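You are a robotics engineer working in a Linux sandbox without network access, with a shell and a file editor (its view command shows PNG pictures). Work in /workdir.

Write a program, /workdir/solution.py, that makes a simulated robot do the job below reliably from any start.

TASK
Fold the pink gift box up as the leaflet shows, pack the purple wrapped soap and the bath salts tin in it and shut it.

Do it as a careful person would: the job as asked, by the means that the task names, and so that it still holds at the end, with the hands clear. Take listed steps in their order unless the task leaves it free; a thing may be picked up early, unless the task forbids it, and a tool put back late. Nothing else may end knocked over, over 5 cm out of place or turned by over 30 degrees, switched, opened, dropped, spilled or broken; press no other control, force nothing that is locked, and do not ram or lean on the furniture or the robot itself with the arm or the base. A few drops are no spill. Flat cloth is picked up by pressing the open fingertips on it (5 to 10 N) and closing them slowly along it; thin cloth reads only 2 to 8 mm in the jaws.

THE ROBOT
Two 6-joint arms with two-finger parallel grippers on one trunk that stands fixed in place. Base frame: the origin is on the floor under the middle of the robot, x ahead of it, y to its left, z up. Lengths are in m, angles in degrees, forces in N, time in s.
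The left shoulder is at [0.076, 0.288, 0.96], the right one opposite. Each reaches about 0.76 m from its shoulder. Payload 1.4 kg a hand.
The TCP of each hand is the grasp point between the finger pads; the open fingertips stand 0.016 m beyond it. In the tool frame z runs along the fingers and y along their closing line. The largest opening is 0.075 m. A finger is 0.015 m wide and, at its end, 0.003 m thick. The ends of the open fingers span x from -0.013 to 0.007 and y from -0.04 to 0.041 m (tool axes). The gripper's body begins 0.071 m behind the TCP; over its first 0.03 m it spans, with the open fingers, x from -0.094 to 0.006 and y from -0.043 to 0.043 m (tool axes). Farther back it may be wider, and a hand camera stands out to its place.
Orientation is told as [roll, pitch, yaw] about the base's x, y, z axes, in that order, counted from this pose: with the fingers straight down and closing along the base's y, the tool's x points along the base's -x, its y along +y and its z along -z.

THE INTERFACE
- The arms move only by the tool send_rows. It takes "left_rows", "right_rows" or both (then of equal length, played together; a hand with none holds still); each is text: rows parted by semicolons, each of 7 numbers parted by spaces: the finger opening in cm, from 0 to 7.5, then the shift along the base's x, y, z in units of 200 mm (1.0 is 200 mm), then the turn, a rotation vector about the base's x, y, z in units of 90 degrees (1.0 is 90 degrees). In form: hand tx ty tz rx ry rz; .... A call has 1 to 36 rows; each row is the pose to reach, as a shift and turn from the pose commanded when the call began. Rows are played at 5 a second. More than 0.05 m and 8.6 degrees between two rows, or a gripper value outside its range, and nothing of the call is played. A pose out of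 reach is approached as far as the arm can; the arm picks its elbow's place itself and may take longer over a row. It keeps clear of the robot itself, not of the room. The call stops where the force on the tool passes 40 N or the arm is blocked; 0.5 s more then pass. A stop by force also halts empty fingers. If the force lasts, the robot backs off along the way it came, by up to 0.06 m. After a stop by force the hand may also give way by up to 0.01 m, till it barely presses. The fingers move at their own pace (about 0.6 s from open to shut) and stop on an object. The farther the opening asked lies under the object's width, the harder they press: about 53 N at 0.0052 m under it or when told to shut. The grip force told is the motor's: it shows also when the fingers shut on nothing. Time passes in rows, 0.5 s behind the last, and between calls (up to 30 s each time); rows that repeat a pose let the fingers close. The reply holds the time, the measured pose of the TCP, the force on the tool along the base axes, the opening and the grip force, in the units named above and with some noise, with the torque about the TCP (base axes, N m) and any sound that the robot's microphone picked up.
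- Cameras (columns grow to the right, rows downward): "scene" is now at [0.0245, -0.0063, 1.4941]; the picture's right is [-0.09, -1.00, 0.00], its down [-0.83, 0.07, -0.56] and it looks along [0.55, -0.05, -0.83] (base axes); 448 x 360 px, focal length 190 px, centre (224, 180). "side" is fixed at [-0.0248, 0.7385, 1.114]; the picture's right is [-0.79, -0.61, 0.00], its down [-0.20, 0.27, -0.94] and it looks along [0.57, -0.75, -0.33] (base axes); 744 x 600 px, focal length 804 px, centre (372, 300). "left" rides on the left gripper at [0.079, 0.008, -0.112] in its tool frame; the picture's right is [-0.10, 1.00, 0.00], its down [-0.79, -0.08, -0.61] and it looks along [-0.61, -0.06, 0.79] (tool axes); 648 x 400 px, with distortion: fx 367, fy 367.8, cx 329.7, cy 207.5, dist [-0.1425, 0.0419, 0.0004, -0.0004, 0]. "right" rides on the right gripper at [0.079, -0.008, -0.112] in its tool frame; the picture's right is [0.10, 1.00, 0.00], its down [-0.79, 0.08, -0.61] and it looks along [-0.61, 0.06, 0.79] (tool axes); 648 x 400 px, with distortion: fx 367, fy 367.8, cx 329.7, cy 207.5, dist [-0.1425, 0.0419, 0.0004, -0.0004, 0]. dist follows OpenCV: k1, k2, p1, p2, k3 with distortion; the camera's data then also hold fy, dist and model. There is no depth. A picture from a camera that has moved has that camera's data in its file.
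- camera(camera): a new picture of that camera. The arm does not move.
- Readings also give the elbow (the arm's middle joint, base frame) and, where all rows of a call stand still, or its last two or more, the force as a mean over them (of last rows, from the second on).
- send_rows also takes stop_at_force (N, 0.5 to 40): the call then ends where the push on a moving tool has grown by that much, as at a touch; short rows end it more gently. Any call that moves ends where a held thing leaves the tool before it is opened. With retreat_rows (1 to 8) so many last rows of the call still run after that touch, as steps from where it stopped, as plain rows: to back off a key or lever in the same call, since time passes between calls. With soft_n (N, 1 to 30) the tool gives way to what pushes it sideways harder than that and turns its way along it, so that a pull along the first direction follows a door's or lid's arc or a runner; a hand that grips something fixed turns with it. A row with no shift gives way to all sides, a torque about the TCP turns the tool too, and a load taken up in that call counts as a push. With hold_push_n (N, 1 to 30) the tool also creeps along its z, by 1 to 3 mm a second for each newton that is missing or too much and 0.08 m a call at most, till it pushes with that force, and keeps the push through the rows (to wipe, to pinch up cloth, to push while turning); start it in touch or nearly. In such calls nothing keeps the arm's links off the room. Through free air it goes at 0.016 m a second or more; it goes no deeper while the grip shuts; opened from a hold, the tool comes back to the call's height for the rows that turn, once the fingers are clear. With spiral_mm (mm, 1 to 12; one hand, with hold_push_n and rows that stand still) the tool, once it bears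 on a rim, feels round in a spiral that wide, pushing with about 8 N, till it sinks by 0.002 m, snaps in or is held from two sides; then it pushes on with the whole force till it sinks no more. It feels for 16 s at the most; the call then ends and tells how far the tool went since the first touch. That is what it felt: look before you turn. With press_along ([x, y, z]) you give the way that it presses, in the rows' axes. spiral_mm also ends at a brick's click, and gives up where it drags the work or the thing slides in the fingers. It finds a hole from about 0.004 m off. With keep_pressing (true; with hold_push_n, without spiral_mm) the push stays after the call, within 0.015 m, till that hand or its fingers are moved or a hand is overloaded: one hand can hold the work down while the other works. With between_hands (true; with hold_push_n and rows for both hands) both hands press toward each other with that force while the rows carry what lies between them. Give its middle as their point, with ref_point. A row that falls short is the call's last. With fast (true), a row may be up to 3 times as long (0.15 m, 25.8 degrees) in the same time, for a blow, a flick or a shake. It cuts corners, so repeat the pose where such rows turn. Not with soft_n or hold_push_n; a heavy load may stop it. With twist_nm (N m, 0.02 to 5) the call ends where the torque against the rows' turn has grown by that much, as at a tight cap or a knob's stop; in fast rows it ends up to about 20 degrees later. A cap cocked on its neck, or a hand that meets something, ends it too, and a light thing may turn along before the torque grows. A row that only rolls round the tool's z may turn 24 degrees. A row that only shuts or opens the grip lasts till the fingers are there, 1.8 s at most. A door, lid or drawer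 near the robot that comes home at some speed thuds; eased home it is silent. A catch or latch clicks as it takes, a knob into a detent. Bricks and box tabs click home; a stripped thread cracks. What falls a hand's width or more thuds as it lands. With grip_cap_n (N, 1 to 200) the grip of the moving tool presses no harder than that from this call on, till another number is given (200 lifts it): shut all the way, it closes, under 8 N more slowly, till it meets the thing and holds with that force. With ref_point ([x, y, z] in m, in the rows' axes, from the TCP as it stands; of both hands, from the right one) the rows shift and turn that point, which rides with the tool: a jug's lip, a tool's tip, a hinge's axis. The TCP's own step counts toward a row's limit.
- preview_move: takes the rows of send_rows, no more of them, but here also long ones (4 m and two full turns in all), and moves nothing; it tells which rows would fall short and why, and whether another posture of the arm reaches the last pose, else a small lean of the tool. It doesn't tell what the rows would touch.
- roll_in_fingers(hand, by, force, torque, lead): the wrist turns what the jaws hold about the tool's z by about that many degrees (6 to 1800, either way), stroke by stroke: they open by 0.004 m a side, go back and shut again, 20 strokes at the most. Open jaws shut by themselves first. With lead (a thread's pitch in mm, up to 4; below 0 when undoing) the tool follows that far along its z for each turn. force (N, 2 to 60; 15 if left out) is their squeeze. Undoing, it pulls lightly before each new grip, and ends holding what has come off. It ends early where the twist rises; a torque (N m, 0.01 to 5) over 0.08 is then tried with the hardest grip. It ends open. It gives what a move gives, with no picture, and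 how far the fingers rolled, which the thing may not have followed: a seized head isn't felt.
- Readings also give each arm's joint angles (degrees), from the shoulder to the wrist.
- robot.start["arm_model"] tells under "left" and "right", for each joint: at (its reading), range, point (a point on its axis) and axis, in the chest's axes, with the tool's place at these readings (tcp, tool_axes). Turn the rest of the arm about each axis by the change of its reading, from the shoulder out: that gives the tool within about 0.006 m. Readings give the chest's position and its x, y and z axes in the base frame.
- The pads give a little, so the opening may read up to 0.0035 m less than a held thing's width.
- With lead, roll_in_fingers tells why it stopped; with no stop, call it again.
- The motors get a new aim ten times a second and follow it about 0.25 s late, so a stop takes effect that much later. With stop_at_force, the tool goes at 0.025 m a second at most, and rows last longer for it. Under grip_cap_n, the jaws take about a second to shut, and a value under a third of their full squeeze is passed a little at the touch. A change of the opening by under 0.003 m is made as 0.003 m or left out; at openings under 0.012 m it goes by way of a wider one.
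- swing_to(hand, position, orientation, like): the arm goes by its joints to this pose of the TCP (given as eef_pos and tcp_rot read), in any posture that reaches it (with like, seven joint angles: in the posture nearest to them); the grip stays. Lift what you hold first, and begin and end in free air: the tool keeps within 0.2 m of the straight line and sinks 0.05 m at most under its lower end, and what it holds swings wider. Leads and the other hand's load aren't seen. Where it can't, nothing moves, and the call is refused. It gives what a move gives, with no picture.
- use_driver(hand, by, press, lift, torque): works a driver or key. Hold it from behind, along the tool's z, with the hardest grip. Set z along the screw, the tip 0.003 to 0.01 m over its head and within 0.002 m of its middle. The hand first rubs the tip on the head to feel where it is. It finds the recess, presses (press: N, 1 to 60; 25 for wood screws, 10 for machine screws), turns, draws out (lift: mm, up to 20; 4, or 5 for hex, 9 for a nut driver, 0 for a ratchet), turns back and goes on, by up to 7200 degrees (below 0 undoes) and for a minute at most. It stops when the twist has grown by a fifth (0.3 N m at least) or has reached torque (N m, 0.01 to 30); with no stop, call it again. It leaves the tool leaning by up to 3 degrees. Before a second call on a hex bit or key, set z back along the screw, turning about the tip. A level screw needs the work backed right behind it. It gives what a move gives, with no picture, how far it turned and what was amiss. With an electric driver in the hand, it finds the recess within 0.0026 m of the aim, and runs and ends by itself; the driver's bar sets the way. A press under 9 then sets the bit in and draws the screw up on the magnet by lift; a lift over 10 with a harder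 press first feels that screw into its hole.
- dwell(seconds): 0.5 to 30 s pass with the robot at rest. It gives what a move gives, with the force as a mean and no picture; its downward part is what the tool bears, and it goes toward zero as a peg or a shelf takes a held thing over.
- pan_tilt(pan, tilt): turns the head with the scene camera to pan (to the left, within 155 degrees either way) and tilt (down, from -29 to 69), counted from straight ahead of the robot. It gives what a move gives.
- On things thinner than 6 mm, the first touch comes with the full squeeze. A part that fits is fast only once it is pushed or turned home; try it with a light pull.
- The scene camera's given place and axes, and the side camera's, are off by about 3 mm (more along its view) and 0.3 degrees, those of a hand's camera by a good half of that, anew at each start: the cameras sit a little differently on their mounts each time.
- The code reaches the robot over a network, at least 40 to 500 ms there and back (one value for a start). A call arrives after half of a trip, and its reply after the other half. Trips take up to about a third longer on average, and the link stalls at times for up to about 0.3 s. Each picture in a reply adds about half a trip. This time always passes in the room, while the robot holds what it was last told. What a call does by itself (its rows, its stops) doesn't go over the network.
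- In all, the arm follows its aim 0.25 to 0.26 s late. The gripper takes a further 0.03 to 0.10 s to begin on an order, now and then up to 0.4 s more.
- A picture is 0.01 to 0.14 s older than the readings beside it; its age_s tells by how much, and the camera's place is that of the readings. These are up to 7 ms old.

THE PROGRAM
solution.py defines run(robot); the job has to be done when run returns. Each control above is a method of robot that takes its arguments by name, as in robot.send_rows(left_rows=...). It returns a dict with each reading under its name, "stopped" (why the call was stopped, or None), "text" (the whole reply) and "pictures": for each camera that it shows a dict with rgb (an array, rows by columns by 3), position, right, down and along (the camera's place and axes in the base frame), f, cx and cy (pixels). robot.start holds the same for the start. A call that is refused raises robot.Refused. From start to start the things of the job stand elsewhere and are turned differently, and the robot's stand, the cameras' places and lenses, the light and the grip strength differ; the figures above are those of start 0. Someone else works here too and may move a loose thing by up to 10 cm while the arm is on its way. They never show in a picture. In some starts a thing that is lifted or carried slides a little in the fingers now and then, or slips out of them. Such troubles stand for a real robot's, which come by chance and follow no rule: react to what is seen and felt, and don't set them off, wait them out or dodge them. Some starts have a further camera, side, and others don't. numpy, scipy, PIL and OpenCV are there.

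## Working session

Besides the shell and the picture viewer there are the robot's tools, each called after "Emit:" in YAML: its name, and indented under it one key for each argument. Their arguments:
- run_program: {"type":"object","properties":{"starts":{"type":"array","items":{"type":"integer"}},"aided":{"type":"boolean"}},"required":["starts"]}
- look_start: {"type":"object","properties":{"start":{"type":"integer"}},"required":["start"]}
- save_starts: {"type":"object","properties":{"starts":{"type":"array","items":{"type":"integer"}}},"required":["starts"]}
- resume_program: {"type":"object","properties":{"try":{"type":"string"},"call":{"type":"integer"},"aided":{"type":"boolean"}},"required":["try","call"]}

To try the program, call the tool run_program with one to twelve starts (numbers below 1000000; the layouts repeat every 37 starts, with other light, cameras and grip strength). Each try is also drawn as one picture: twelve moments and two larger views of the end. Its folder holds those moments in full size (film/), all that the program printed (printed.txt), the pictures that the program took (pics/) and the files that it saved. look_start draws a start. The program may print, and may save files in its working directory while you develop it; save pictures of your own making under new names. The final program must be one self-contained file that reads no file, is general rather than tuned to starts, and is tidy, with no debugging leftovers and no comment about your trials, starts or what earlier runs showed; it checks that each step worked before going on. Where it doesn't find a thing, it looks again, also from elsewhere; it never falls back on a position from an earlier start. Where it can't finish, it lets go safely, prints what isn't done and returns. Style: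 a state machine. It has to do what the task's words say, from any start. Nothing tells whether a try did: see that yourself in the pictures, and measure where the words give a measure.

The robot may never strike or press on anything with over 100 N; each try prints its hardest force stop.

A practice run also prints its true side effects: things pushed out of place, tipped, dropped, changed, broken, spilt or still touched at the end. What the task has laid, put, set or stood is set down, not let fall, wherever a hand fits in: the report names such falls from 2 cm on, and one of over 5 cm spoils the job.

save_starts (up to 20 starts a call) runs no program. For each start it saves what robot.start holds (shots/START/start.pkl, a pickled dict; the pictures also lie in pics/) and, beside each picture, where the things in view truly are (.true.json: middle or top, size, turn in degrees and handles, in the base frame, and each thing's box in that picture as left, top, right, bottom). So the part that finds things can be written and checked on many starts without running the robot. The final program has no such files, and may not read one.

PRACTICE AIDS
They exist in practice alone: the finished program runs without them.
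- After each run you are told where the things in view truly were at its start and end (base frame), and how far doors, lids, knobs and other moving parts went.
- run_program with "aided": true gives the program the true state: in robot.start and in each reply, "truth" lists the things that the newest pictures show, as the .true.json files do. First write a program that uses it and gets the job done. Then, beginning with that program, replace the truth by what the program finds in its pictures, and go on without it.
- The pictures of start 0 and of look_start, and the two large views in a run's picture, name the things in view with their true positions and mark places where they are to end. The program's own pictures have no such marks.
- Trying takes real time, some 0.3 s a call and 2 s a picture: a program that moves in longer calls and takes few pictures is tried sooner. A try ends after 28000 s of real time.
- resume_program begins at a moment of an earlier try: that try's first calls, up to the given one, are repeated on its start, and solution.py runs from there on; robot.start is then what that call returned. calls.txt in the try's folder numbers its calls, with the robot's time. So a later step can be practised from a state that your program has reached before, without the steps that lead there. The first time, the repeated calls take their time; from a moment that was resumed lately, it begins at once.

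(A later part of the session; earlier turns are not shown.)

```bash
cd /workdir; cat src/70_skills.py
```

```text
# ---------------------------------------------------------------- holding and moving the box
# A skill gives plans: the ways of its worker and its holder, then those of later steps that should suit the same place.
# An option o has a flip (which finger is the inner one), a tilt along its crease and a place y (mm) on it.

FLIPS = (1, -1)
TILTS = (-30, -15, 0, 15, 30)


def astride(H, o, plane, point, at=TIP):
    """The tool in a plane that stands on the crease H, with its point at on point (mm outward + 1j mm upward)."""
    F, tilt = bend(plane)[:3, :3], way(o.tilt)
    z, y = -(tilt.real * F[:, 0] + tilt.imag * F[:, 1]), o.flip * F[:, 2]
    R = H[:3, :3] @ np.array([np.cross(y, z), y, z]).T
    return frame(R, apply(H, np.array([point.real, o.y, point.imag]) * MM) - R @ at)


def inner_tip(o, opening):
    return TIP + EY * o.flip * opening / 2


def tip_at(R, point):
    return frame(R, point - R @ TIP)


@functools.cache
def postures():
    return [(lean, turn(np.radians(lean) * np.array([d.real, d.imag, 0])) @ turn(EZ * roll) @ DOWN)
            for lean in (0, 14, 28, 40, 52) for d in way(np.arange(16 if lean else 1) * 22.5) for roll in np.arange(12) * np.pi / 6]


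def fingertip_options():
    """Orientations, in the box's frame, for pushing with the shut fingertips."""
    return [SimpleNamespace(R=R, cost=lean / 300) for lean, R in postures()]


def side_options(sides, places, tilts=(-40, -20, 0, 20, 40)):
    """Grips on side walls. Places and tilts count toward the lid."""
    options = choices(side=sides, flip=FLIPS, tilt=tilts, y=places)
    for o in options:
        o.cost, rearward = abs(o.tilt) / 200, CREASES[o.side][1, 1]
        o.tilt, o.y = o.tilt * rearward, o.y * rearward
    return options


def on_side(box, o):
    return astride(box.hinge(o.side), o, box.angle[o.side], 30 * way(box.angle[o.side]))


def side_ways(options, boxes):
    """Ways to grip a side and keep it while the box passes through these states."""
    def trace(o):
        poses = [on_side(box, o) for box in boxes]
        o.support = apply(poses[0], TIP)
        return [backed(poses[0], 0.045), *poses]

    return Ways(options, trace, [boxes[0], *boxes], 0.026, touch=SIDES)


def take_hold(bench, o, pose_on, opening=0.028):
    bench.approach(o.arm, backed(pose_on(bench.box, o), 0.045), opening)
    o.arm.go(pose_on(bench.box, o), step=0.012, hold=1)
    o.arm.settle(1, 0.0015)
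    o.arm.go(Key(opening=0.0), hold=3)


def let_go(arm, opening=0.022, distance=0.05):
    arm.go(Key(opening=opening, push=NONE), hold=2, grip_cap_n=200)
    arm.go(backed(arm.aim(), distance), step=0.015)


def servo(rig, goals, trims, rounds=3, within=0.003):
    """Moves arms to their keys, and trims their pushes till their fingertips are there."""
    for _ in range(rounds):
        rig.move({arm: [key._replace(push=key.push + trims[arm])] for arm, key in goals.items()}, step=0.004)
        if max(np.linalg.norm(arm.miss()) for arm in goals) < within:
            break
        for arm in goals:
            trims[arm] = np.clip(trims[arm] + arm.miss() * [120, 120, 300], -4, 4)


class Carry:
    """Slides the box over the table, by a side wall or, while it is flat, under the open fingertips."""

    @staticmethod
    def pressing(box, o):
        R = box.place[:3, :3] @ turn(EZ * np.radians(o.roll)) @ turn(EY * np.radians(o.lean)) @ DOWN
        return tip_at(R, box.point(0, 0, 1.5))

    def grips(self, box):
        sides = [name for name in SIDES if box.angle[name] > 60]
        if sides:
            return side_ways(side_options(sides, (0,), np.arange(-40, 41, 20) - box.angle['base'] / 2), [box])

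        def trace(o):
            o.side, o.cost, o.support = None, abs(o.lean) / 150, box.point(0, 0, 0)
            return [self.pressing(box, o)]

        return Ways(choices(roll=range(0, 360, 30), lean=(-40, -20, 0, 20, 40)), trace, [box], 0.075, touch=('base',))

    def do(self, bench, o):
        arm = o.arm
        if o.side:
            take_hold(bench, o, on_side)
            pose = arm.aim()
            arm.go(*(raised(move @ pose, 0.003) for move in o.moves), o.moves[-1] @ pose, step=0.015, turn_step=3.5, carrying=True)
            let_go(arm)
        else:
            bench.approach(arm, raised(self.pressing(bench.box, o), 0.06), 0.075)
            pose = self.pressing(bench.box, o)
            arm.go(raised(pose, 0.01), step=0.015)
            arm.go(pose, Key(push=-9 * EZ), step=0.004)
            drags = np.diff([apply(move @ pose, TIP) for move in o.moves], axis=0)
            arm.go(*(Key(move @ pose, push=-9 * EZ + 3 * drag / (np.linalg.norm(drag) + 0.003))
                     for move, drag in zip(o.moves[1:], drags)), step=0.012, turn_step=2.5, hold=1)
            bench.box = bench.box.at(shift(-arm.miss() * [1, 1, 0]) @ bench.box.place)
            arm.go(Key(arm.pose(), push=-4 * EZ), Key(push=NONE), raised(arm.pose(), 0.07), step=0.015)
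        bench.box = bench.box.at(o.moves[-1] @ bench.box.place)


# ---------------------------------------------------------------- folding

class Stroke:
    """Pins the card with one fingertip and folds a flap with the other.

    A low flap is pinched by its edge, and rises as the hand leans. It springs back by more than half, but after a stroke
    or two it is steep enough to slide on the pad, and the closing finger sweeps it over.
    """
    # Length of the flap, places along it, and how far it must go over in order to rest where it should.
    FLAPS = {'side': (51.2, (-36, -12, 12, 36), 145), 'wing': (43.4, (-12, 0, 12), 166), 'flap': (42.4, (-24, 0, 24), 108)}
    # The hand's outward lean (its dip) when the outer fingertip grazes the table, and when it is beyond the table's edge.
    GRAZE, BEYOND = 2.8, 8
    PATIENCE = 14

    def __init__(self, name):
        self.name, self.label = name, f'fold the {name}'
        self.length, self.places, self.top = self.FLAPS[name.split()[-1]]

    def edge(self, angle, behind):
        """The flap's edge as seen from a pin that is so far behind the crease (mm outward + 1j mm upward)."""
        return (self.length - 1.5j) * way(angle) + behind - 1.5j

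    def behind(self, angle, opening):
        return opening - self.edge(angle, 0).real

    @staticmethod
    def rest(angle):
        """Where a flap comes to rest that was folded so far."""
        return 0.62 * (angle - 10)

    def lift(self, start, dip, most, behind):
        """Steps of the flap's angle, the hand's lean and its opening (mm), while the edge sticks to the pad."""
        angles = np.linspace(start, start + 75, 151)
        edges = self.edge(angles, behind)
        leans = np.degrees(np.angle(edges) - np.arcsin(np.clip((edges[0] * way(dip)).imag / np.abs(edges), -1, 1)))
        return np.c_[angles, leans, (edges * way(-leans)).real][leans <= most][::-10][::-1]

    def sweep(self, start, most, behind):
        """The same while the edge slides up the pad, till at last the fingertip bears on the flap's back."""
        steps = []
        for angle in np.linspace(start, self.top, int(max(self.top - start, 0) / 5) + 2):
            lean = np.clip(angle - 80, 0, most)
            opening = (self.edge(angle, behind) * way(-lean)).real
            if angle > 90 + lean:
                opening = (behind * way(angle).imag + 1.5 + 1.5 * way(angle).real) / way(angle - lean).imag
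            if steps and (opening < 7 or angle > 90 + lean and abs(opening * way(lean) - behind) < 13):
                break
            steps.append((angle, lean, opening))
        return np.array(steps)

    def pin(self, box):
        return -23 * EZ - 4 * box.hinge(self.name)[:3, 0]

    def key(self, box, o, lean, opening, height=0, wider=0):
        pose = astride(box.hinge(self.name), o, 90 + lean, -o.behind - 0.3 * wider + 1.5j, inner_tip(o, (opening + wider) * MM))
        return Key(backed(pose, height * MM), (opening + wider) * MM)

    def opened(self, box, o, height=0):
        """The open hand astride the flap."""
        opening = self.edge(box.angle[self.name], o.behind).real
        return self.key(box, o, -o.dip, opening, height, min(74.5 - opening, 18))

    def hovering(self, box, o):
        return self.opened(box, o, 32 + self.edge(box.angle[self.name], 0).imag)

    def plans(self, bench):
        box, mosts = bench.box, (20, 28, 36, 44)
        start, H = box.angle[self.name], box.hinge(self.name)
        behind, dips = min(52, self.behind(start, 64)), (0,) if start > 20 else (self.GRAZE, self.BEYOND)
        paths = {(dip, most): self.sweep(start, most, behind) if start > 25 else self.lift(start, dip, most, behind)
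                 for dip in dips for most in mosts}

        def trace(o):
            o.behind, path = behind, paths[o.dip, o.most]
            gain = self.rest(path[-1, 0]) - start
            o.cost = abs(o.tilt) / 150 + abs(o.y) / 500 + o.most / 1000 + 0.5 * (o.dip == self.GRAZE and start < 12)
            o.cost += (self.top - path[-1, 0]) / 60 if start > 25 else np.interp(gain, (2, 5, 9, 17), (3, 0.6, 0.3, 0))
            pin, near, far = (apply(H, np.array([(x - behind, o.y + y, 0) for y in (-7, 7)]) * MM) for x in (0, 60, 76))
            o.support = [pin.mean(0), far.mean(0)] if o.dip == self.GRAZE else pin
            if o.dip == self.BEYOND:
                o.void = near
            return [self.hovering(box, o).pose, *(self.key(box, o, *path[i, 1:]).pose for i in (0, len(path) // 2, -1))]

        return [[Ways(choices(flip=FLIPS, tilt=TILTS, y=self.places, dip=dips, most=mosts), trace, [box] * 4, 0.065,
                      skip=family(self.name) | {parent(self.name)}, press=self.pin(box))]]

    def felt(self, box, o):
        """The hand's lean, and how far its pin is behind the crease (mm), as the arm's readings have them."""
        pose = inv(box.hinge(self.name)) @ o.arm.pose()
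        return np.degrees(np.arctan2(pose[0, 2], -pose[2, 2])), -apply(pose, inner_tip(o, o.arm.width()))[0] / MM

    def pin_down(self, box, o, aim):
        """Sets the pin on the card. A grazing fingertip is trimmed till it is on the table, yet light enough to slide."""
        arm, lean = o.arm, -o.dip
        arm.go(self.opened(box, o, 8)._replace(push=NONE), step=0.015, hold=1)
        arm.settle(1, 0.002)
        arm.contact = inner_tip(o, arm.opening)
        arm.go(self.opened(box, o), Key(push=self.pin(box)), step=0.004)
        o.behind += np.clip(self.felt(box, o)[1] - o.behind, -6, 7)
        NOTE('down', self, o, box)
        for _ in range(4 if o.dip == self.GRAZE else 0):
            error = aim - self.felt(box, o)[0]
            if abs(error) > 0.6:
                lean += np.clip(error, -0.9, 0.9)
                arm.go(self.key(box, o, lean, arm.opening / MM))
        return lean

    def squeeze(self, box, o, steps, **options):
        """Moves through steps of lean and opening while the pad bears on the edge with a force that the pin can hold."""
        o.arm.contact = inner_tip(o, steps[0][1] * MM)
        keys = [self.key(box, o, lean, opening)._replace(opening=(opening - 7) * MM) for lean, opening in steps]
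        o.arm.go(*keys, step=0.02, turn_step=8, grip_cap_n=10, **options)

    def do(self, bench, o):
        arm = o.arm
        bench.approach(arm, *self.hovering(bench.box, o)[:2])
        box, start = bench.box, bench.box.angle[self.name]
        lean = self.pin_down(box, o, bench.random.uniform(-1.9, -1.3))
        bench.expect({self.name: start}, high=50)
        if start < 42:
            self.squeeze(box, o, [(lean, self.edge(start if o.dip else 52, o.behind).real)], hold=4 if o.dip else 7)
            NOTE('seize', self, o, box)
        if start >= 42 or not o.dip and arm.width() / MM < self.edge(48, o.behind).real:
            path = self.sweep(max(start, 65), o.most, o.behind)
            arm.contact = inner_tip(o, path[:, 2].mean() * MM)
            arm.go(*(self.key(box, o, *step) for step in path[:, 1:]), step=0.02, turn_step=8, hold=2, grip_cap_n=200)
        else:
            o.behind = np.clip(self.behind(start, arm.width() / MM), o.behind - 5, o.behind + 5)
            path = self.lift(start, o.dip, o.most, o.behind)
            self.squeeze(box, o, path[1:, 1:], hold=1)
        top, lean, opening = path[-1]
        NOTE(f'top {top:.0f}', self, o, box)
        bench.expect({self.name: max(start, self.rest(top))}, high=20)
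        bench.rig.wait(15 if top > self.top - 15 else 4)
        back = np.linspace((lean, opening), (min(lean, 12), min(self.edge(start, o.behind).real + 15, 74)), 7)[1:]
        arm.go(*(self.key(box, o, *step) for step in back), Key(push=NONE), self.key(box, o, *back[-1], 70))


class Ear:
    """One hand holds the opposite side while the other turns an ear in."""
    PATIENCE = 6

    def __init__(self, name, top):
        self.name, self.top, self.label = name, top, f'fold the {name}'

    def on_ear(self, box, o, angle=None):
        angle = box.angle[self.name] if angle is None else angle
        return astride(box.hinge(self.name), o, angle, 44 * way(angle))

    def plans(self, bench):
        box, up = bench.box, np.sign(bench.box.hinge(self.name)[2, 1])
        angles = np.linspace(box.angle[self.name], self.top, 6)

        def trace(o):
            poses = [self.on_ear(box, o, angle) for angle in angles]
            # The finger that ends between the ear and the side needs room there, and more if its broad half is toward the crease.
            broad = poses[0][:3, 0] @ (box.hinge(self.name) @ bend(angles[0]))[:3, 0] > 0
            from_crease = 44 + 26 / np.tan(np.radians(o.tilt * up)) - (15 if broad else 6.5)
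            o.cost = abs(o.tilt * up - 85) / 100 + float(shortfall((from_crease * way(self.top).imag - 9) / 3))
            return [backed(poses[0], 0.045), *poses]

        worker = Ways(choices(flip=FLIPS, tilt=up * np.array([55, 65, 75, 85, 95, 105, 115]), y=[3 * up]), trace, [box] * 7, 0.02,
                      skip=(self.name, parent(self.name)))
        return [[worker, side_ways(side_options([opposite(parent(self.name))], (-25, 0, 20)), [box])]]

    def do(self, bench, o, holder):
        take_hold(bench, holder, on_side)
        take_hold(bench, o, self.on_ear, 0.024)
        box, rest = bench.box, 0.56 * self.top
        bench.expect({self.name: rest}, high=20)
        o.arm.go(*(self.on_ear(box, o, angle) for angle in np.linspace(box.angle[self.name], self.top, 30)[1:]), hold=1)
        bench.rig.wait(15)
        o.arm.go(*(self.on_ear(box, o, angle) for angle in np.linspace(self.top, rest, 12)[1:]))
        let_go(o.arm, 0.02)
        let_go(holder.arm)


def tuck_in(arm, pose_at):
    """Squeezes the rolled front wall, which brings its tabs over their slots, and drags them in with the sliding pads."""
    for height in (24, 12, 24, 8, 22):
        arm.go(Key(pose_at(height), 0.018, NONE), step=0.004, hold=1, grip_cap_n=200)
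        arm.go(Key(opening=0.0), hold=5)
        if arm.width() < 0.012:
            before = arm.pose()[2, 3]
            arm.go(Key(push=-20 * EZ), hold=1)
            for force in (16, 10, 6):
                arm.go(Key(), hold=3, grip_cap_n=force)
            arm.go(Key(arm.pose(), push=NONE))
            if arm.pose()[2, 3] < before - 0.006:
                return


class RollFront:
    """Raises the front wall and rolls it over the ears, in one sweep of a fingertip.

    A step is the inner fingertip's place (mm), the hand's plane, its opening (mm) and its push, all round the front crease.
    """
    label, PATIENCE = 'roll the front wall in', 7
    ROLLED = dict(zip(FRONT, (90, 76, 103)))
    SPRUNG = [dict(zip(FRONT, (wall, curl, curl))) for wall in (25, 47, 68) for curl in (5, 28, 52, 85)]
    NARROWING = (-25 + 24j, 90, 25, 0), (-19 + 24j, 90, 18, 0)

    @staticmethod
    def curled(box):
        return box.angle['wall top'] + box.angle['inner wall'] > 70

    @staticmethod
    def over(curl):
        reach, opening = (np.interp(curl, (0, 45, 105, 120, 150), values) for values in ((36, 36, 36, 37, 44), (0, 55, 55, 52, 37)))
        return 51.1j + 6.7 * way(90 + curl / 2) + (reach - 3j) * way(90 + curl), 90, opening, 5j * way(90 + curl)

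    @staticmethod
    def cupping(wall, off=0, back=0):
        """The outer fingertip is behind a curled wall, and the inner one on the curl."""
        plane = max(45, wall - 12)
        outer = (np.interp(wall - plane, (3, 12), (44, 37)) - (3 + off) * 1j) * way(wall) + back * way(plane)
        return outer + (48 + off) * way(plane + 90), plane, 45 + off, 2.5j * way(wall) * (not off)

    def steps(self, box):
        """The steps that get behind the wall, those that raise it most of the way, and those that bring its top over."""
        wall = box.angle['front wall']
        if self.curled(box):
            return ([self.cupping(wall, 6, back) for back in (50, 20, 0)], [self.cupping(a) for a in np.linspace(wall, 78, 5)],
                    [self.cupping(a) for a in (84, 91)])
        # Creases that have been bent before give way more, so the wall needs a push of its own.
        more = 2.5 * (box.angle['wall top'] + box.angle['inner wall'] > 15)
        up = [((90 - 3j) * way(a), 55 + 35 * max(0, a - 30) / 60, 0, (2.2 + more) * 1j * way(a)) for a in range(15, 91, 15)]
        return ([(point, 55, 0, 0) for point in (150 + 60j, 135 + 40j, 115 + 14j, 88 + 8j)], up[:5],
                up[5:] + [(*step, push - more) for *step, push in map(self.over, range(15, 91, 15))])

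    @staticmethod
    def key(H, o, point, plane, opening, push):
        pose = astride(H, o, plane, point, inner_tip(o, (opening + 3) * MM))
        return Key(pose, opening * MM, H[:3, :3] @ [np.real(push), 0, np.imag(push)])

    def plans(self, bench):
        box, (under, up, over) = bench.box, self.steps(bench.box)
        sweep = [under[0], under[-1], up[2], over[0], self.over(60), self.over(105), (-10 + 10j, 90, 7, 0)]

        def trace(o):
            o.cost = abs(o.tilt) / 60 + abs(o.y) / 150
            return [self.key(box.hinge('front wall'), o, *step).pose for step in sweep]

        worker = Ways(choices(flip=FLIPS, tilt=TILTS, y=(-30, -15, 0, 15, 30)), trace, [box] * len(sweep), 0.045,
                      skip=(*FRONT, *FRONT_EARS, 'base'))
        holds = side_options(SIDES, (0, 10, 20))
        for o in holds:
            o.cost += max(72 - box.angle[opposite(o.side)], 0) / 8 * (box.angle[opposite(o.side)] < box.angle[o.side])
        rolling = [box.bent({**dict.fromkeys(SIDES + FRONT_EARS, 89), **dict(zip(FRONT, (90, curl, 8)))}) for curl in (0, 15, 30, 55, 90)]
        return [[worker, side_ways(holds, [box, box.bent({'base': 10}), *rolling])]]

    def do(self, bench, o, holder):
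        """The held side leans out, so that the rising wall gets under its ear, and is then stood up for the roll."""
        def place():
            moved = other.pose() @ inv(other.aim()) @ offset @ box.place
            return lying(*moved[:2, 3], heading(moved))

        def keys(*steps):
            return [self.key(box.at(place()).hinge('front wall'), o, *step) for step in steps]

        arm, other, curled = o.arm, holder.arm, self.curled(bench.box)
        take_hold(bench, holder, on_side)
        bench.box = bench.box.bent({holder.side: 85 if curled else 73})
        other.go(Key(on_side(bench.box, holder), push=-2 * EZ), step=0.005)
        bench.approach(arm, *self.key(bench.box.hinge('front wall'), o, *self.steps(bench.box)[0][0])[:2])
        box, level, offset = bench.box, other.aim(), other.aim() @ inv(other.pose())
        under, up, over = self.steps(box)
        bench.expect({**self.ROLLED, **dict.fromkeys(FRONT_EARS + SIDES, 88)},
                     *({**dict.fromkeys(FRONT_EARS + SIDES, 77), **front} for front in self.SPRUNG),
                     {name: box.angle[name] for name in FRONT + FRONT_EARS + SIDES}, low=-10, high=10)
        under = keys(*under[1:])
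        if box.angle['front wall'] < 20:
            other.go(box.bent({'base': 10}).frames['base'] @ inv(box.frames['base']) @ level, turn_step=3, hold=1)
        arm.go(*under, step=0.012)
        other.go(level, Key(push=-10 * EZ), turn_step=3)
        arm.go(*keys(*up), step=0.008)
        other.go(on_side(box.bent({holder.side: 89}), holder) @ inv(on_side(box, holder)) @ level, turn_step=3)
        arm.go(*keys(*over), step=0.008, hold=1)
        if arm.miss() @ box.place[:3, 1] > 0.012 + 0.013 * curled:
            raise Setback('the front wall is stuck')
        for curl in (105, 120, 135, 150):
            for push in (-5j, -1.5 - 5j, -2.5 - 8j, -2.5 - 8j, -3.5 - 11j, -3.5 - 11j, -4.5 - 14j, -5.5 - 17j):
                arm.go(*keys((*self.over(curl)[:3], push if curl < 130 else 1j * push.imag)), step=0.008, hold=1)
                if arm.miss()[2] > -0.005:
                    break
                arm.go(*keys((*self.over(curl - 25)[:3], -1.5 - 2j)), step=0.008)
            if arm.miss()[2] < -0.009:
                raise Setback('the front wall does not get over the ears')
        arm.go(*keys(*self.NARROWING), step=0.004, hold=1)
        bench.box = bench.box.at(place())
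        tuck_in(arm, lambda height: LockFront.pose(bench.box, o, -3.4 + height * 1j))
        let_go(arm, 0.03, 0.085)
        let_go(other)


class LockFront:
    """Presses on the rolled wall till its tabs are home. While they have not clicked, it is squeezed first."""
    label, PATIENCE = 'click the front wall home', 7

    @staticmethod
    def pose(box, o, point):
        return astride(box.hinge('front wall'), o, 90, point)

    def plans(self, bench):
        def trace(o):
            o.cost, o.support = abs(o.tilt) / 50, bench.box.point(0, -67, 0)
            return [self.pose(bench.box, o, -4 + height * 1j) for height in (90, 55, 12)]

        return [[Ways(choices(flip=FLIPS, tilt=TILTS, y=[0]), trace, [bench.box] * 3, 0.03, skip=FRONT + FRONT_EARS)]]

    def do(self, bench, o):
        def pose(point):
            return self.pose(bench.box, o, point)

        arm, across = o.arm, bench.box.place[:3, 1]
        bench.approach(arm, pose(-4 + 90j), 0.036)
        bench.expect(dict.fromkeys(FRONT, 90), RollFront.ROLLED, *RollFront.SPRUNG, low=-20, high=20)
        if bench.rig.clicks < 2:
            arm.go(pose(-4 + 60j), pose(-3.4 + 24j), step=0.012, hold=1)
            arm.settle()
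            tuck_in(arm, lambda height: pose(-3.4 + height * 1j))
            bench.box = bench.box.at(shift((apply(arm.pose(), TIP) - bench.box.point(0, -68.1, 0)) @ across * across) @ bench.box.place)
            arm.go(Key(opening=0.024), hold=2, grip_cap_n=200)
        arm.go(pose(-4 + 74j), step=0.015, hold=1)
        arm.go(Key(opening=0.0), hold=3)
        arm.go(pose(-5 + 57j), step=0.005, hold=1)
        arm.settle()
        arm.go(pose(-5 + 53j), step=0.003)
        for force in (10, 20):
            arm.go(Key(push=-force * EZ), hold=2)
        arm.go(Key(push=NONE), pose(-5 + 100j))
        bench.pressed += 1


class RaiseBack:
    """Folds the back wall up by pinning the lid and tipping the rest over onto it. The lid stays flat for its own folds."""
    label, PATIENCE = 'fold the back wall up', 7

    @staticmethod
    def tipped(box, angle):
        return box.bent({'base': angle, 'back wall': 0, 'lid': 0})

    def pushing(self, box, o, angle, off=0):
        R = box.place[:3, :3] @ turn(-EX * np.radians(0.4 * angle)) @ o.R
        return tip_at(R, self.tipped(box, angle).behind('front wall', 0, -107.5, off))

    @staticmethod
    def pinning(box, o, height=0):
        return tip_at(box.place[:3, :3] @ o.R, box.point(0, 200, 1.5 + height, 'lid'))

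    def plans(self, bench):
        box = bench.box
        angles = np.linspace(box.angle['base'] + box.angle['back wall'], 90, 5)

        def pin(o):
            o.support = box.point(0, 200, 0)
            return [self.pinning(box, o, 60), self.pinning(self.tipped(box, 90), o)]

        worker = Ways(fingertip_options(), lambda o: [self.pushing(box, o, angles[0], 25), *(self.pushing(box, o, a) for a in angles)],
                      [self.tipped(box, a) for a in (angles[0], *angles)], 0.0, touch=FRONT)
        return [[worker, Ways(fingertip_options()[::2], pin, [box, self.tipped(box, 90)], 0.0, touch=('lid',))]]

    def do(self, bench, o, holder):
        arm, other = o.arm, holder.arm
        bench.approach(other, self.pinning(bench.box, holder, 60), 0.0)
        box = bench.box
        start = box.angle['base'] + box.angle['back wall']
        states = [box.bent({'back wall': box.angle['back wall'] * t, 'lid': box.angle['lid'] * t}) for t in (1, 0.7, 0.4, 0)]
        other.go(self.pinning(box, holder, 8), step=0.02)
        other.go(*(self.pinning(state, holder) for state in states), Key(push=-15 * EZ), step=0.005)
        bench.box = self.tipped(box, start)
        bench.approach(arm, self.pushing(box, o, start, 25), 0.0)
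        box = bench.box
        bench.fixed['back wall'] = 0
        bench.expect({'base': 50, 'lid': 1}, {'base': 0, 'back wall': 40, 'lid': 3}, low=-20, high=20)

        def key(angle):
            return Key(self.pushing(box, o, angle), push=self.tipped(box, angle).frames['base'][:3, 1] * (1 + 5 * angle / 90))

        arm.go(*(key(angle) for angle in np.linspace(start, 90, 10)), step=0.01)
        servo(bench.rig, {arm: key(91)}, {arm: NONE}, 5)
        bench.rig.wait(25)
        arm.go(*(Key(self.pushing(box, o, angle), push=NONE) for angle in (80, 65, 50, 40)), self.pushing(box, o, 40, 30), step=0.01)
        other.go(Key(push=NONE), self.pinning(box, holder, 60), step=0.02)


class SetDown:
    """Stands the tipped box on its base again."""
    label, PATIENCE = 'stand the box on its base', 5

    @staticmethod
    def states(box, count):
        return [box.bent({'base': box.angle['base'] * (1 - t), 'back wall': box.angle['base'] * t}) for t in np.linspace(0, 1, count)]

    def plans(self, bench):
        return [[side_ways(side_options(SIDES, (-20, 0), (-45, -35, -25, -15)), self.states(bench.box, 3))]]

    def do(self, bench, o):
        take_hold(bench, o, on_side)
        states = self.states(bench.box, 8)
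        bench.fixed['base'], bench.box = 0, states[-1]
        bench.expect({name: bench.box.angle[name] for name in ('back wall', 'lid')}, states[0].angle, low=-20, high=10)
        o.arm.go(*(on_side(state, o) for state in states[1:]), turn_step=3, hold=1)
        let_go(o.arm)
```

```bash
cd /workdir; cat src/50_planner.py src/15_arm.py
```

```text
# ---------------------------------------------------------------- planning
# "Room" is a clearance on a common scale: 1 where it is ample, 0 where none is left.

# The cost of having no way at all: for the step in hand, and for a later one, before which the box can still be moved.
DEAREST = 9, 2


def shortfall(room):
    """What it costs to have only this much room."""
    return np.where(room > 0, np.maximum(1 - room, 0) ** 2 + 0.03 * np.maximum(2.5 - room, 0), np.inf)


def card_room(box, poses, opening, touch=(), skip=()):
    """Per pose, the room between the hand and the card. The fingertips may meet the panels in touch."""
    def need(z, touched):
        return np.where(touched, np.interp(z, (-0.06, -0.015, 0), (0.005, -0.002, -0.008)), np.interp(z, (-0.06, 0), (0.007, 0.002)))

    keep, touched = (np.isin(RIM.panel, [PANELS.index(name) for name in names]) for names in (set(PANELS) - set(skip), touch))
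    local = (box.rim[keep] - poses[:, None, :3, 3]) @ poses[:, :3, :3]
    spare = (hand_distance(local, opening) - HALF_CARD * MM - need(local[..., 2], touched[keep])).min(1)
    hand = np.vstack(hand_parts(round(opening, 3)))
    points = apply(poses, hand)
    for name in {'base', 'back wall', 'lid', 'front wall', *SIDES} - set(skip):
        spare = np.minimum(spare, (box.block(name).distance(points) - need(hand[:, 2], name in touch)).min(1))
    return spare / 0.006


class Ways:
    """The ways in which a hand might do its part, cheapest first.

    trace gives an option's tool poses, one for each of boxes; with no boxes, these poses do not move with the box. It also
    sets the option's cost, and may set its support (one or two points that must have the table under them), its void (two
    that must not), its errand (poses elsewhere, which shun must keep clear of) and the hand that it is for.
    press is a force (N) that the hand should be able to exert.
    """

    def __init__(self, options, trace, boxes, opening, touch=(), skip=(), ignore=(), press=NONE, shun=None):
        poses, room = np.array([trace(option) for option in options]), np.full(len(options), 9.0)
        for k, box in enumerate(boxes):
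            left = room > 0
            if left.any():
                room[left] = np.minimum(room[left], card_room(box, poses[left, k], opening, touch, skip))
        cost = shortfall(room) + np.array([option.cost for option in options])
        order = np.argsort(cost)[:np.isfinite(cost).sum()]
        self.options, self.poses, self.cost = [options[i] for i in order], poses[order], cost[order]
        self.opening, self.ignore, self.press, self.shun, self.still = opening, ignore, press, shun, not boxes
        self.hands = np.array([getattr(option, 'hand', '') for option in self.options])
        self.support, self.void = (np.reshape([np.broadcast_to(getattr(option, name, anywhere), (2, 3)) for option in self.options], (-1, 2, 3))
                                   for name, anywhere in (('support', 2 * EX), ('void', -2 * EX)))


class Shape:
    """An arm in one posture, as an obstacle to the other."""

    def __init__(self, arm, joints, opening):
        (points,), radii = arm.chain.body(joints, round(opening, 3))
        self.hand, self.centres, self.radii = cKDTree(points[radii == 0]), points[radii > 0], radii[radii > 0]

    def room(self, arm, joints, opening):
        points, radii = arm.chain.body(joints, round(opening, 3))
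        to_arm = (np.linalg.norm(points[:, :, None] - self.centres, axis=-1) - self.radii).min(-1)
        return ((np.minimum(self.hand.query(points, distance_upper_bound=0.15)[0], to_arm) - radii).min(1) - 0.014) / 0.02


class Planner:
    """Knows the furniture. Picks the ways to work, the places for the box and the paths through free air."""
    CORE = patch((-0.04, 0.04), (-0.03, 0.085))

    def __init__(self, rig, table, leaflet, tray):
        self.arms, self.random = rig.arms, np.random.default_rng(0)
        self.edge, self.table = table, Block(table, (0, -2, -0.06), (2, 2, 0))
        slope = leaflet @ frame(turn(EY * np.arctan2(LEAFLET.back, LEAFLET.height)))
        self.things = {'leaflet': Block(slope, (0, -LEAFLET.width / 2, -0.1),
                                        (0.2, LEAFLET.width / 2, np.hypot(LEAFLET.back, LEAFLET.height))),
                       'tray': Block(tray, (*-TRAY / 2, 0), (*TRAY / 2, 0.026)),
                       # A nook with a basket on its roof stands on the table's far left corner.
                       'roof': Block(table, (0.37, leaflet[1, 3], 0.29), (1, 1, 0.6)),
                       'wall': Block(table, (0.41, leaflet[1, 3] + 0.56, 0), (1, 1, 0.6))}

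    def inland(self, points):
        return apply(inv(self.edge), points)[..., 0]

    def clearance(self, arm, joints, opening, touching=True, ignore=()):
        """Per posture, the room between an arm and the robot and the furniture. Touching fingers may meet the table."""
        points, radii = arm.chain.body(joints, round(opening, 3))
        fingers = np.r_[np.vstack(hand_parts(round(opening, 3)))[:, 2] > -0.045, np.zeros((radii > 0).sum(), bool)]
        from_column = np.linalg.norm(points[:, :-6, :2] - arm.chain.point[0, :2], axis=-1) - radii[:-6]
        rooms = [(from_column - 0.1) / 0.03, (self.table.distance(points) - radii - 0.003 + fingers * touching) / 0.012]
        rooms += [(block.distance(points) - radii - 0.005) / 0.02
                  for block in (TRUNK, SHELF, *(self.things[name] for name in self.things if name not in ignore))]
        return np.min([room.min(1) for room in rooms], 0)

    def picks(self, ways, arm, moved):
        """The best of the ways for one arm, were the box moved by this much."""
        footing = np.minimum(self.inland(apply(moved, ways.support)) - 0.008, -0.004 - self.inland(apply(moved, ways.void))).min(1) / 0.008
        left = np.flatnonzero((footing > 0) & (ways.hands != OTHER[arm.hand]))
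        if not len(left):
            return []
        poses = ways.poses[left] if ways.still else moved @ ways.poses[left]
        joints, ease = (v.reshape(*poses.shape[:2], -1) for v in arm.chain.ease(poses.reshape(-1, 4, 4)))
        room = np.where(np.abs(np.diff(joints, axis=1)).max((1, 2), initial=0) < 1.8, ease.min((1, 2)), -1)
        cost = ways.cost[left] + shortfall(footing[left] + 0.2)
        order = np.argsort(cost + shortfall(room))[:min((room > 0).sum(), 24)]
        if not len(order):
            return []
        clear = self.clearance(arm, joints[order].reshape(-1, 6), ways.opening, True, ways.ignore).reshape(len(order), -1)
        cost = cost[order] + shortfall(np.minimum(room[order], clear.min(1)))
        if ways.shun:
            errands = inv(moved) @ np.concatenate([ways.options[i].errand for i in left[order]])
            cost += shortfall(card_room(ways.shun, errands, ways.opening).reshape(len(order), -1).min(1))
        if ways.press.any():
            far = arm.chain.yields(joints[order].reshape(-1, 6), moved[:3, :3] @ ways.press, TIP)[1].reshape(len(order), -1)
            cost += 0.6 * np.maximum(far[:, 1:].mean(1) / MOST_LEAD - 0.7, 0)
        return [SimpleNamespace(**{**vars(ways.options[left[i]]), 'cost': c}, arm=arm, poses=poses[i], joints=joints[i])
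                for c, i in sorted(zip(cost, order)) if np.isfinite(c)]

    def best(self, roles, moved=np.eye(4), bound=np.inf):
        """Cost and picks for a worker alone, or for a worker and a holder that keep clear of each other."""
        best = bound, None
        for hand, arm in self.arms.items():
            workers = self.picks(roles[0], arm, moved)
            if not workers or workers[0].cost >= best[0]:
                continue
            if len(roles) == 1:
                best = workers[0].cost, workers[:1]
                continue
            for holder in self.picks(roles[1], self.arms[OTHER[hand]], moved):
                rivals = [worker for worker in workers[:10] if worker.cost + holder.cost < best[0]]
                if rivals:
                    room = Shape(holder.arm, holder.joints[-1], roles[1].opening).room(
                        arm, np.concatenate([worker.joints for worker in rivals]), roles[0].opening)
                    cost = shortfall(room.reshape(len(rivals), -1).min(1)) + [holder.cost + worker.cost for worker in rivals]
                    if cost.min() < best[0]:
                        best = cost.min(), [rivals[cost.argmin()], holder]
        return best if best[1] else (np.inf, None)

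    def stations(self, box):
        """A grid of moves of the box, the cell that leaves it be, and how much room it has in each cell."""
        x, y, yaw = *box.place[:2, 3], heading(box.place)
        dx, dy = np.arange(-15, 16) * 0.02, np.arange(-14, 15) * 0.04
        dx = dx[(dx == 0) | (np.abs(self.inland(box.place[:3, 3]) + dx - 0.15) < 0.14)]
        dy = dy[(dy == 0) | (np.abs(y + dy - 0.08) < 0.28)]
        moves = np.array([[[lying(x + a, y + b, yaw + c) @ inv(box.place) for c in range(0, 360, 15)] for b in dy] for a in dx])
        here, flat = (np.abs(dx).argmin(), np.abs(dy).argmin(), 0), moves.reshape(-1, 4, 4)
        points = apply(flat, box.rim[::2])
        room = np.min([block.distance(points).min(1) for block in (TRUNK, SHELF, *self.things.values())], 0) / 0.02 - 0.3
        room = np.minimum(room, self.inland(apply(flat @ box.place, self.CORE)).min(1) / 0.01).reshape(moves.shape[:3])
        return moves, here, np.where(room >= min(room[here], 0), np.maximum(room, 0.05), -1)

    def carries(self, grips, moves, here, fit):
        """Per cell, the cost of getting the box there; and a function that gives the first leg of that way."""
        cells, links, turning = np.arange(fit.size).reshape(fit.shape), [], any(o.side for o in grips.options)
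        free, holds = np.flatnonzero(fit > 0), list(itertools.product(self.arms.values(), range(len(grips.options))))
        steps = [d for d in itertools.product((-1, 0, 1), repeat=3) if d > (0, 0, 0) and (turning or not d[2])]
        nearby = [np.roll(np.pad(cells, [(1, 1), (1, 1), (0, 0)], constant_values=-1), d, (0, 1, 2))[1:-1, 1:-1].ravel() for d in steps]
        for n, (arm, i) in enumerate(holds, 1):
            joints, room, moved = np.zeros((fit.size + 1, 6)), np.full(fit.size + 1, -1.0), moves.reshape(-1, 4, 4)[free]
            joints[free], room[free] = arm.chain.ease(moved @ grips.poses[i, -1])
            room[free] = np.minimum(room[free], np.maximum(self.inland(apply(moved, grips.support[i])).min(1) / 0.01, 0.4))
            near = np.flatnonzero(room > 0.3)
            if len(near):
                room[near] = np.minimum(room[near], self.clearance(arm, joints[near], grips.opening))
            near = np.flatnonzero(room > 0.3)
            links.append((near, near + n * fit.size, 0.06 + (grips.cost[i] + shortfall(room[near])) / 6))
            for d, others in zip(steps, nearby):
                a = near[(room[others[near]] > 0.3) & (np.abs(joints[near] - joints[others[near]]).max(1) < 0.6)]
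                tight = shortfall(np.minimum(fit.flat[a], fit.flat[others[a]]))
                links.append((a + n * fit.size, others[a] + n * fit.size, 0.006 * np.linalg.norm(d) + 0.1 * tight))
        size = fit.size * (len(holds) + 1)
        starts, ends, lengths = map(np.concatenate, zip(*links or [(free[:0],) * 3]))
        cost, before = dijkstra(coo_matrix((lengths, (starts, ends)), (size, size)), False, cells[here], True)

        def first_leg(cell):
            nodes = [cell]
            while before[nodes[0]] >= 0:
                nodes.insert(0, before[nodes[0]])
            leg = list(itertools.takewhile(lambda node: node >= fit.size, nodes[1:]))
            arm, i = holds[leg[0] // fit.size - 1]
            return SimpleNamespace(**vars(grips.options[i]), arm=arm, moves=[moves.reshape(-1, 4, 4)[node % fit.size] for node in leg])

        return cost[:fit.size], first_leg

    def station(self, box, wishes, grips, bound):
        """The wish that costs least once the box is moved for it, and the first leg of that move; or Nones if none is under bound."""
        moves, here, fit = self.stations(box)
        way_there, first_leg = self.carries(grips, moves, here, fit)
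        way_there = np.where(way_there > 0, way_there + 0.3 * shortfall(fit.ravel()), np.inf)
        floors, best = [[min(sum(ways.cost.min(initial=9) for ways in roles) + 0.05, most) for roles, most in zip(wish.plans, DEAREST)]
                        for wish in wishes], None
        for cell in np.argsort(way_there):
            hopes = [way_there[cell] + wish.wear + sum(floor) for wish, floor in zip(wishes, floors)]
            if min(hopes) + 0.15 >= bound:
                break
            for wish, floor, total in zip(wishes, floors, hopes):
                for roles, least, most in zip(wish.plans, floor, DEAREST):
                    if total < bound:
                        total += min(self.best(roles, moves.reshape(-1, 4, 4)[cell], bound - total + least)[0], most) - least
                if total < bound:
                    bound, best = total, (wish, cell)
        return (best[0], first_leg(best[1])) if best else (None, None)

    def free_room(self, arm, joints, opening, boxes):
        """Per posture, the room of an arm that should touch nothing, in whichever of these states the box is."""
        poses, other = arm.chain.poses(joints), self.arms[OTHER[arm.hand]]
        (solved, ease), (points, radii) = arm.chain.ease(poses), arm.chain.body(joints, round(opening, 3))
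        rooms = [np.where(np.abs(solved - joints).max(1) < 0.01, ease + 0.5, -1), self.clearance(arm, joints, opening, False),
                 Shape(other, other.goal, other.opening).room(arm, joints, opening)]
        for box in boxes:
            blocks = [box.block(name) for name in PANELS]
            rooms += [card_room(box, poses, opening) / 2.5]
            rooms += [(block.distance(points[:, radii > 0]) - radii[radii > 0]).min(1) / 0.015 for block in blocks]
            if arm.load is not None:
                rooms += [arm.load.distance((box.rim - poses[:, None, :3, 3]) @ poses[:, :3, :3]).min(1) / 0.008]
                rooms += [block.distance(apply(poses, arm.load.grid(3))).min(1) / 0.008 for block in (*blocks, *self.things.values())]
        return np.min(rooms, 0)

    def path(self, arm, pose, opening, boxes):
        """Postures along a way through free air to a pose. It may be tight only near an end that is."""
        start, (end, home) = arm.goal, arm.chain.solve([pose, HOME[arm.hand]])[0]
        at_ends = self.free_room(arm, np.array([start, end]), opening, boxes) - 0.05

        def routes():
            yield ()
            for a, b in ((0.035, 0), (0.04, 0.04), (0.08, 0.08), (0.02, 0.1), (0.1, 0.02), (0.14, 0.14)):
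                yield arm.chain.solve([raised(arm.aim(), a), raised(pose, b)])[0]
            for a, b in ((0.05, 0.05), (0.12, 0.05), (0.05, 0.12)):
                yield arm.chain.solve([backed(arm.aim(), a), backed(pose, b)])[0]
            for _ in range(120):
                via = start + np.sort(self.random.random(2))[:, None] * (end - start)
                via[:, :5] += (home - via)[:, :5] * self.random.uniform(0, 0.8)
                yield via + self.random.normal((0, -0.15, -0.1, 0, 0, 0), 0.15, (2, 6))

        def judged(via, fineness):
            path = np.concatenate([np.linspace(a, b, fineness * (int(np.abs(b - a) @ [10, 10, 10, 5, 5, 4]) + 2) + 1)[1:]
                                   for a, b in zip([start, *via], [*via, end])])
            far = np.linalg.norm(arm.chain.poses(path)[:, None, :3, 3] - [arm.aim()[:3, 3], pose[:3, 3]], axis=-1)
            room = self.free_room(arm, path, opening, boxes)
            return SimpleNamespace(path=path[fineness - 1::fineness], room=room.min(),
                                   spare=(room - np.minimum((at_ends + 6 * far).min(1), 1)).min())

        best = None
        for via in routes():
            if not best or judged(via, 1).spare > best.spare + 0.03:
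                best = max(filter(None, (best, judged(via, 4))), key=lambda route: route.spare)
            if best.spare > -0.05:
                break
        if best.room < min(at_ends.min() - 0.4, 0):
            raise Setback(f'no clear way for the {arm.hand} arm')
        return best.path
# ---------------------------------------------------------------- the arms' shape

TIP = np.array([0, 0, 0.016])
# Along a finger: z, least x, greatest x and thickness, in the tool frame.
FINGER = np.array([(-71, -94, 8, 29), (-65, -90, 8, 27), (-52, -60, 8, 23), (-40, -38, 8, 19), (-30, -28, 7.5, 16),
                   (-20, -20, 7, 13), (-10, -15, 6.5, 10), (0, -11, 6, 7), (8, -8, 5.5, 5), (16, -5, 5, 3)]) * MM
TRUNK = Block(np.eye(4), (-0.2, -0.15, 0.3), (0.125, 0.15, 1.5))
SHELF = Block(np.eye(4), (-0.12, -0.42, 0.79), (0.168, 0.42, 0.86))
# The joints trail their command by friction (radians), and give way to a load (N m per radian).
LAG = np.radians([0.25, 0.8, 0.5, 0.5, 0.45, 0.38])
STIFFNESS = np.array([80, 80, 80, 10, 10, 10.0])
# An arm counts as blocked if its tool stays much farther than this behind its command.
MOST_LEAD = 0.08


@functools.lru_cache(64)
def hand_parts(opening):
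    """Points on the two fingers, the gripper's body, its motor and its camera, in the tool frame."""
    finger = np.array([(x, y, z) for z, x0, x1, thick in FINGER[1:]
                       for x in np.linspace(x0, x1, 2 + int((x1 - x0) / 0.022))
                       for y in (opening / 2, min(opening / 2 + thick, 0.05))])
    body = [(x, y, z) for x in (-94, -69, -44, -19, 6) for y in (-44, -22, 0, 22, 44) for z in (-71, -92)]
    motor = [(-44 + 30 * d.real, 30 * d.imag, z) for d in way(np.arange(8) * 45) for z in (-120, -150, -175, -197)]
    camera = [(82 + x, y, -122 + z) for x, z in ((-20, 0), (20, 0), (0, 20), (0, -20)) for y in (-22, 22)]
    camera += [(x, 0, -126) for x in (0, 20, 40)]
    return finger, finger * [1, -1, 1], np.array(body) * MM, np.array(motor) * MM, np.array(camera) * MM


def hand_distance(points, opening):
    """Roughly how far points in the tool frame lie outside the hand."""
    x, y, z = points[..., 0], np.abs(points[..., 1]), points[..., 2]
    x0, x1, thick = (np.interp(z, FINGER[:, 0], column) for column in FINGER.T[1:])
    fingers = [(x0 - x) * np.interp(z, (-0.05, -0.02), (0.5, 0.9)), x - x1, opening / 2 - y,
               y - np.minimum(opening / 2 + thick, 0.05), z - 0.016, -0.075 - z]
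    body = [np.abs(x + 0.044) - 0.05, y - 0.044, np.abs(z + 0.083) - 0.012]
    motor = [np.hypot(x + 0.044, y) - 0.03, np.abs(z + 0.145) - 0.052]
    camera = [np.abs(x - 0.082) - 0.02, y - 0.022, np.abs(z + 0.122) - 0.02]
    return functools.reduce(np.minimum, [functools.reduce(np.maximum, part) for part in (fingers, body, motor, camera)])


class Chain:
    """Kinematics of one arm."""

    def __init__(self, model, chest):
        self.used = [i for i, (low, high) in enumerate(model['range']) if high > low]
        self.zero = np.radians(model['at'])[self.used]
        self.low, self.high = np.radians(model['range'])[self.used].T
        self.point = np.array(model['point'])[self.used] + chest
        self.axis = np.array([unit(model['axis'][i]) for i in self.used])
        self.tool = frame(square(model['tool_axes']), np.add(model['tcp'], chest))

    def adjusted(self, offsets, moved):
        """The chain with offsets on its joints' readings, and moved as a whole."""
        chain = copy.copy(self)
        chain.zero, chain.tool = self.zero - offsets, moved @ self.tool
        chain.point, chain.axis = apply(moved, self.point), self.axis @ moved[:3, :3].T
        return chain

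    def links(self, joints):
        """For many postures, how each link has moved from where the model has it."""
        T, links = np.eye(4), []
        for point, axis, angle in zip(self.point, self.axis, (np.atleast_2d(joints) - self.zero).T[..., None, None]):
            K, M = np.cross(np.eye(3), axis), np.tile(np.eye(4), (len(angle), 1, 1))
            M[:, :3, :3] += np.sin(angle) * K + (1 - np.cos(angle)) * (K @ K)
            M[:, :3, 3] = point - M[:, :3, :3] @ point
            T = T @ M
            links.append(T)
        return links

    def poses(self, joints):
        return self.links(joints)[-1] @ self.tool

    def yields(self, joints, force, contact):
        """For many postures, how far the joints and the TCP must be sent on to push with a point of the tool."""
        links = np.stack(self.links(joints), 1)
        axes = np.einsum('nkij,kj->nki', links[..., :3, :3], self.axis)
        points = np.einsum('nkij,kj->nki', links[..., :3, :3], self.point) + links[..., :3, 3]
        tool = links[:, -1] @ self.tool
        leads = np.cross(axes, apply(tool, [contact]) - points) @ force / STIFFNESS
        return leads, np.linalg.norm(np.einsum('nk,nki->ni', leads, np.cross(axes, tool[:, None, :3, 3] - points)), axis=1)

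    def wrist(self):
        return self.point[5] + self.axis[5] * ((self.point[4] - self.point[5]) @ self.axis[5])

    def solve(self, poses):
        """Joint angles for many poses, and how far (m) each is out of reach."""
        def signed(a, b, axis):
            return np.arctan2(np.sum(np.cross(a, b) * axis, -1), np.sum(a * b, -1))

        sign, (_, side0, _, _, fifth0, sixth0) = np.sign(self.axis[0, 2]), self.axis
        up = self.axis[0] * sign
        out0 = np.cross(side0, up)
        p = (np.r_[self.point[1:4], [self.wrist()]] - self.point[0]) @ (out0 + 1j * up)
        M = np.asarray(poses) @ inv(self.tool)
        R = M[:, :3, :3]
        wrist, sixth = R @ self.wrist() + M[:, :3, 3] - self.point[0], R @ sixth0
        pan = np.arctan2(wrist @ side0, wrist @ out0)[:, None]
        out, side = np.cos(pan) * out0 + np.sin(pan) * side0, np.cos(pan) * side0 - np.sin(pan) * out0
        fifth = np.cross(side, sixth) * np.sign(np.cross(side0, sixth0) @ fifth0)
        fifth /= np.linalg.norm(fifth, axis=1)[:, None] + 1e-12
        pitch = (np.sum(fifth * out, 1) + 1j * fifth @ up) / (fifth0 @ (out0 + 1j * up))
        span = np.sum(wrist * out, 1) + 1j * wrist @ up - (p[3] - p[2]) * pitch - p[0]
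        a, b, c = abs(p[1] - p[0]), abs(p[2] - p[1]), abs(span)
        elbow = span / c * a * np.exp(1j * np.arccos(np.clip((a * a + c * c - b * b) / (2 * a * c), -1, 1)))
        upper, fore = elbow / (p[1] - p[0]), (span - elbow) / (p[2] - p[1])
        joints = self.zero + np.c_[pan * sign, -np.angle(upper), -np.angle(fore / upper), -np.angle(pitch / fore),
                                   signed(np.cross(fifth, side), sixth, fifth)
                                   - signed(np.cross(fifth0, side0), sixth0, fifth0), signed(fifth, R @ fifth0, sixth)]
        middle = (self.low + self.high) / 2
        return (joints - middle + np.pi) % (2 * np.pi) - np.pi + middle, np.maximum(c - a - b, 0)

    def ease(self, poses):
        """Joint angles for many poses, and how far they are from their limits: 1 is ample, below 0 is too near."""
        joints, short = self.solve(poses)
        low = np.degrees(joints - self.low) - [0, 0, 20, 0, 15, 0]
        high = np.degrees(self.high - joints) - [0, 0, 15, 0, 15, 0]
        return joints, np.minimum(low, high).min(1) / 10 - 100 * short

    def body(self, joints, opening):
        """Points of the hand, then centres of spheres along the wrist and the forearm; with their radii."""
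        links, hand, wrist = self.links(joints), np.vstack(hand_parts(opening)), self.wrist()
        out = unit(self.point[4] - wrist)
        points = np.concatenate([apply(links[5] @ self.tool, hand),
                                 apply(links[3], [wrist + out * 0.035, wrist + out * 0.06]),
                                 apply(links[2], np.linspace(self.point[2], self.point[3], 6))], 1)
        return points, np.r_[np.zeros(len(hand)), 0.033, 0.033, [0.038] * 5, 0.045]
```

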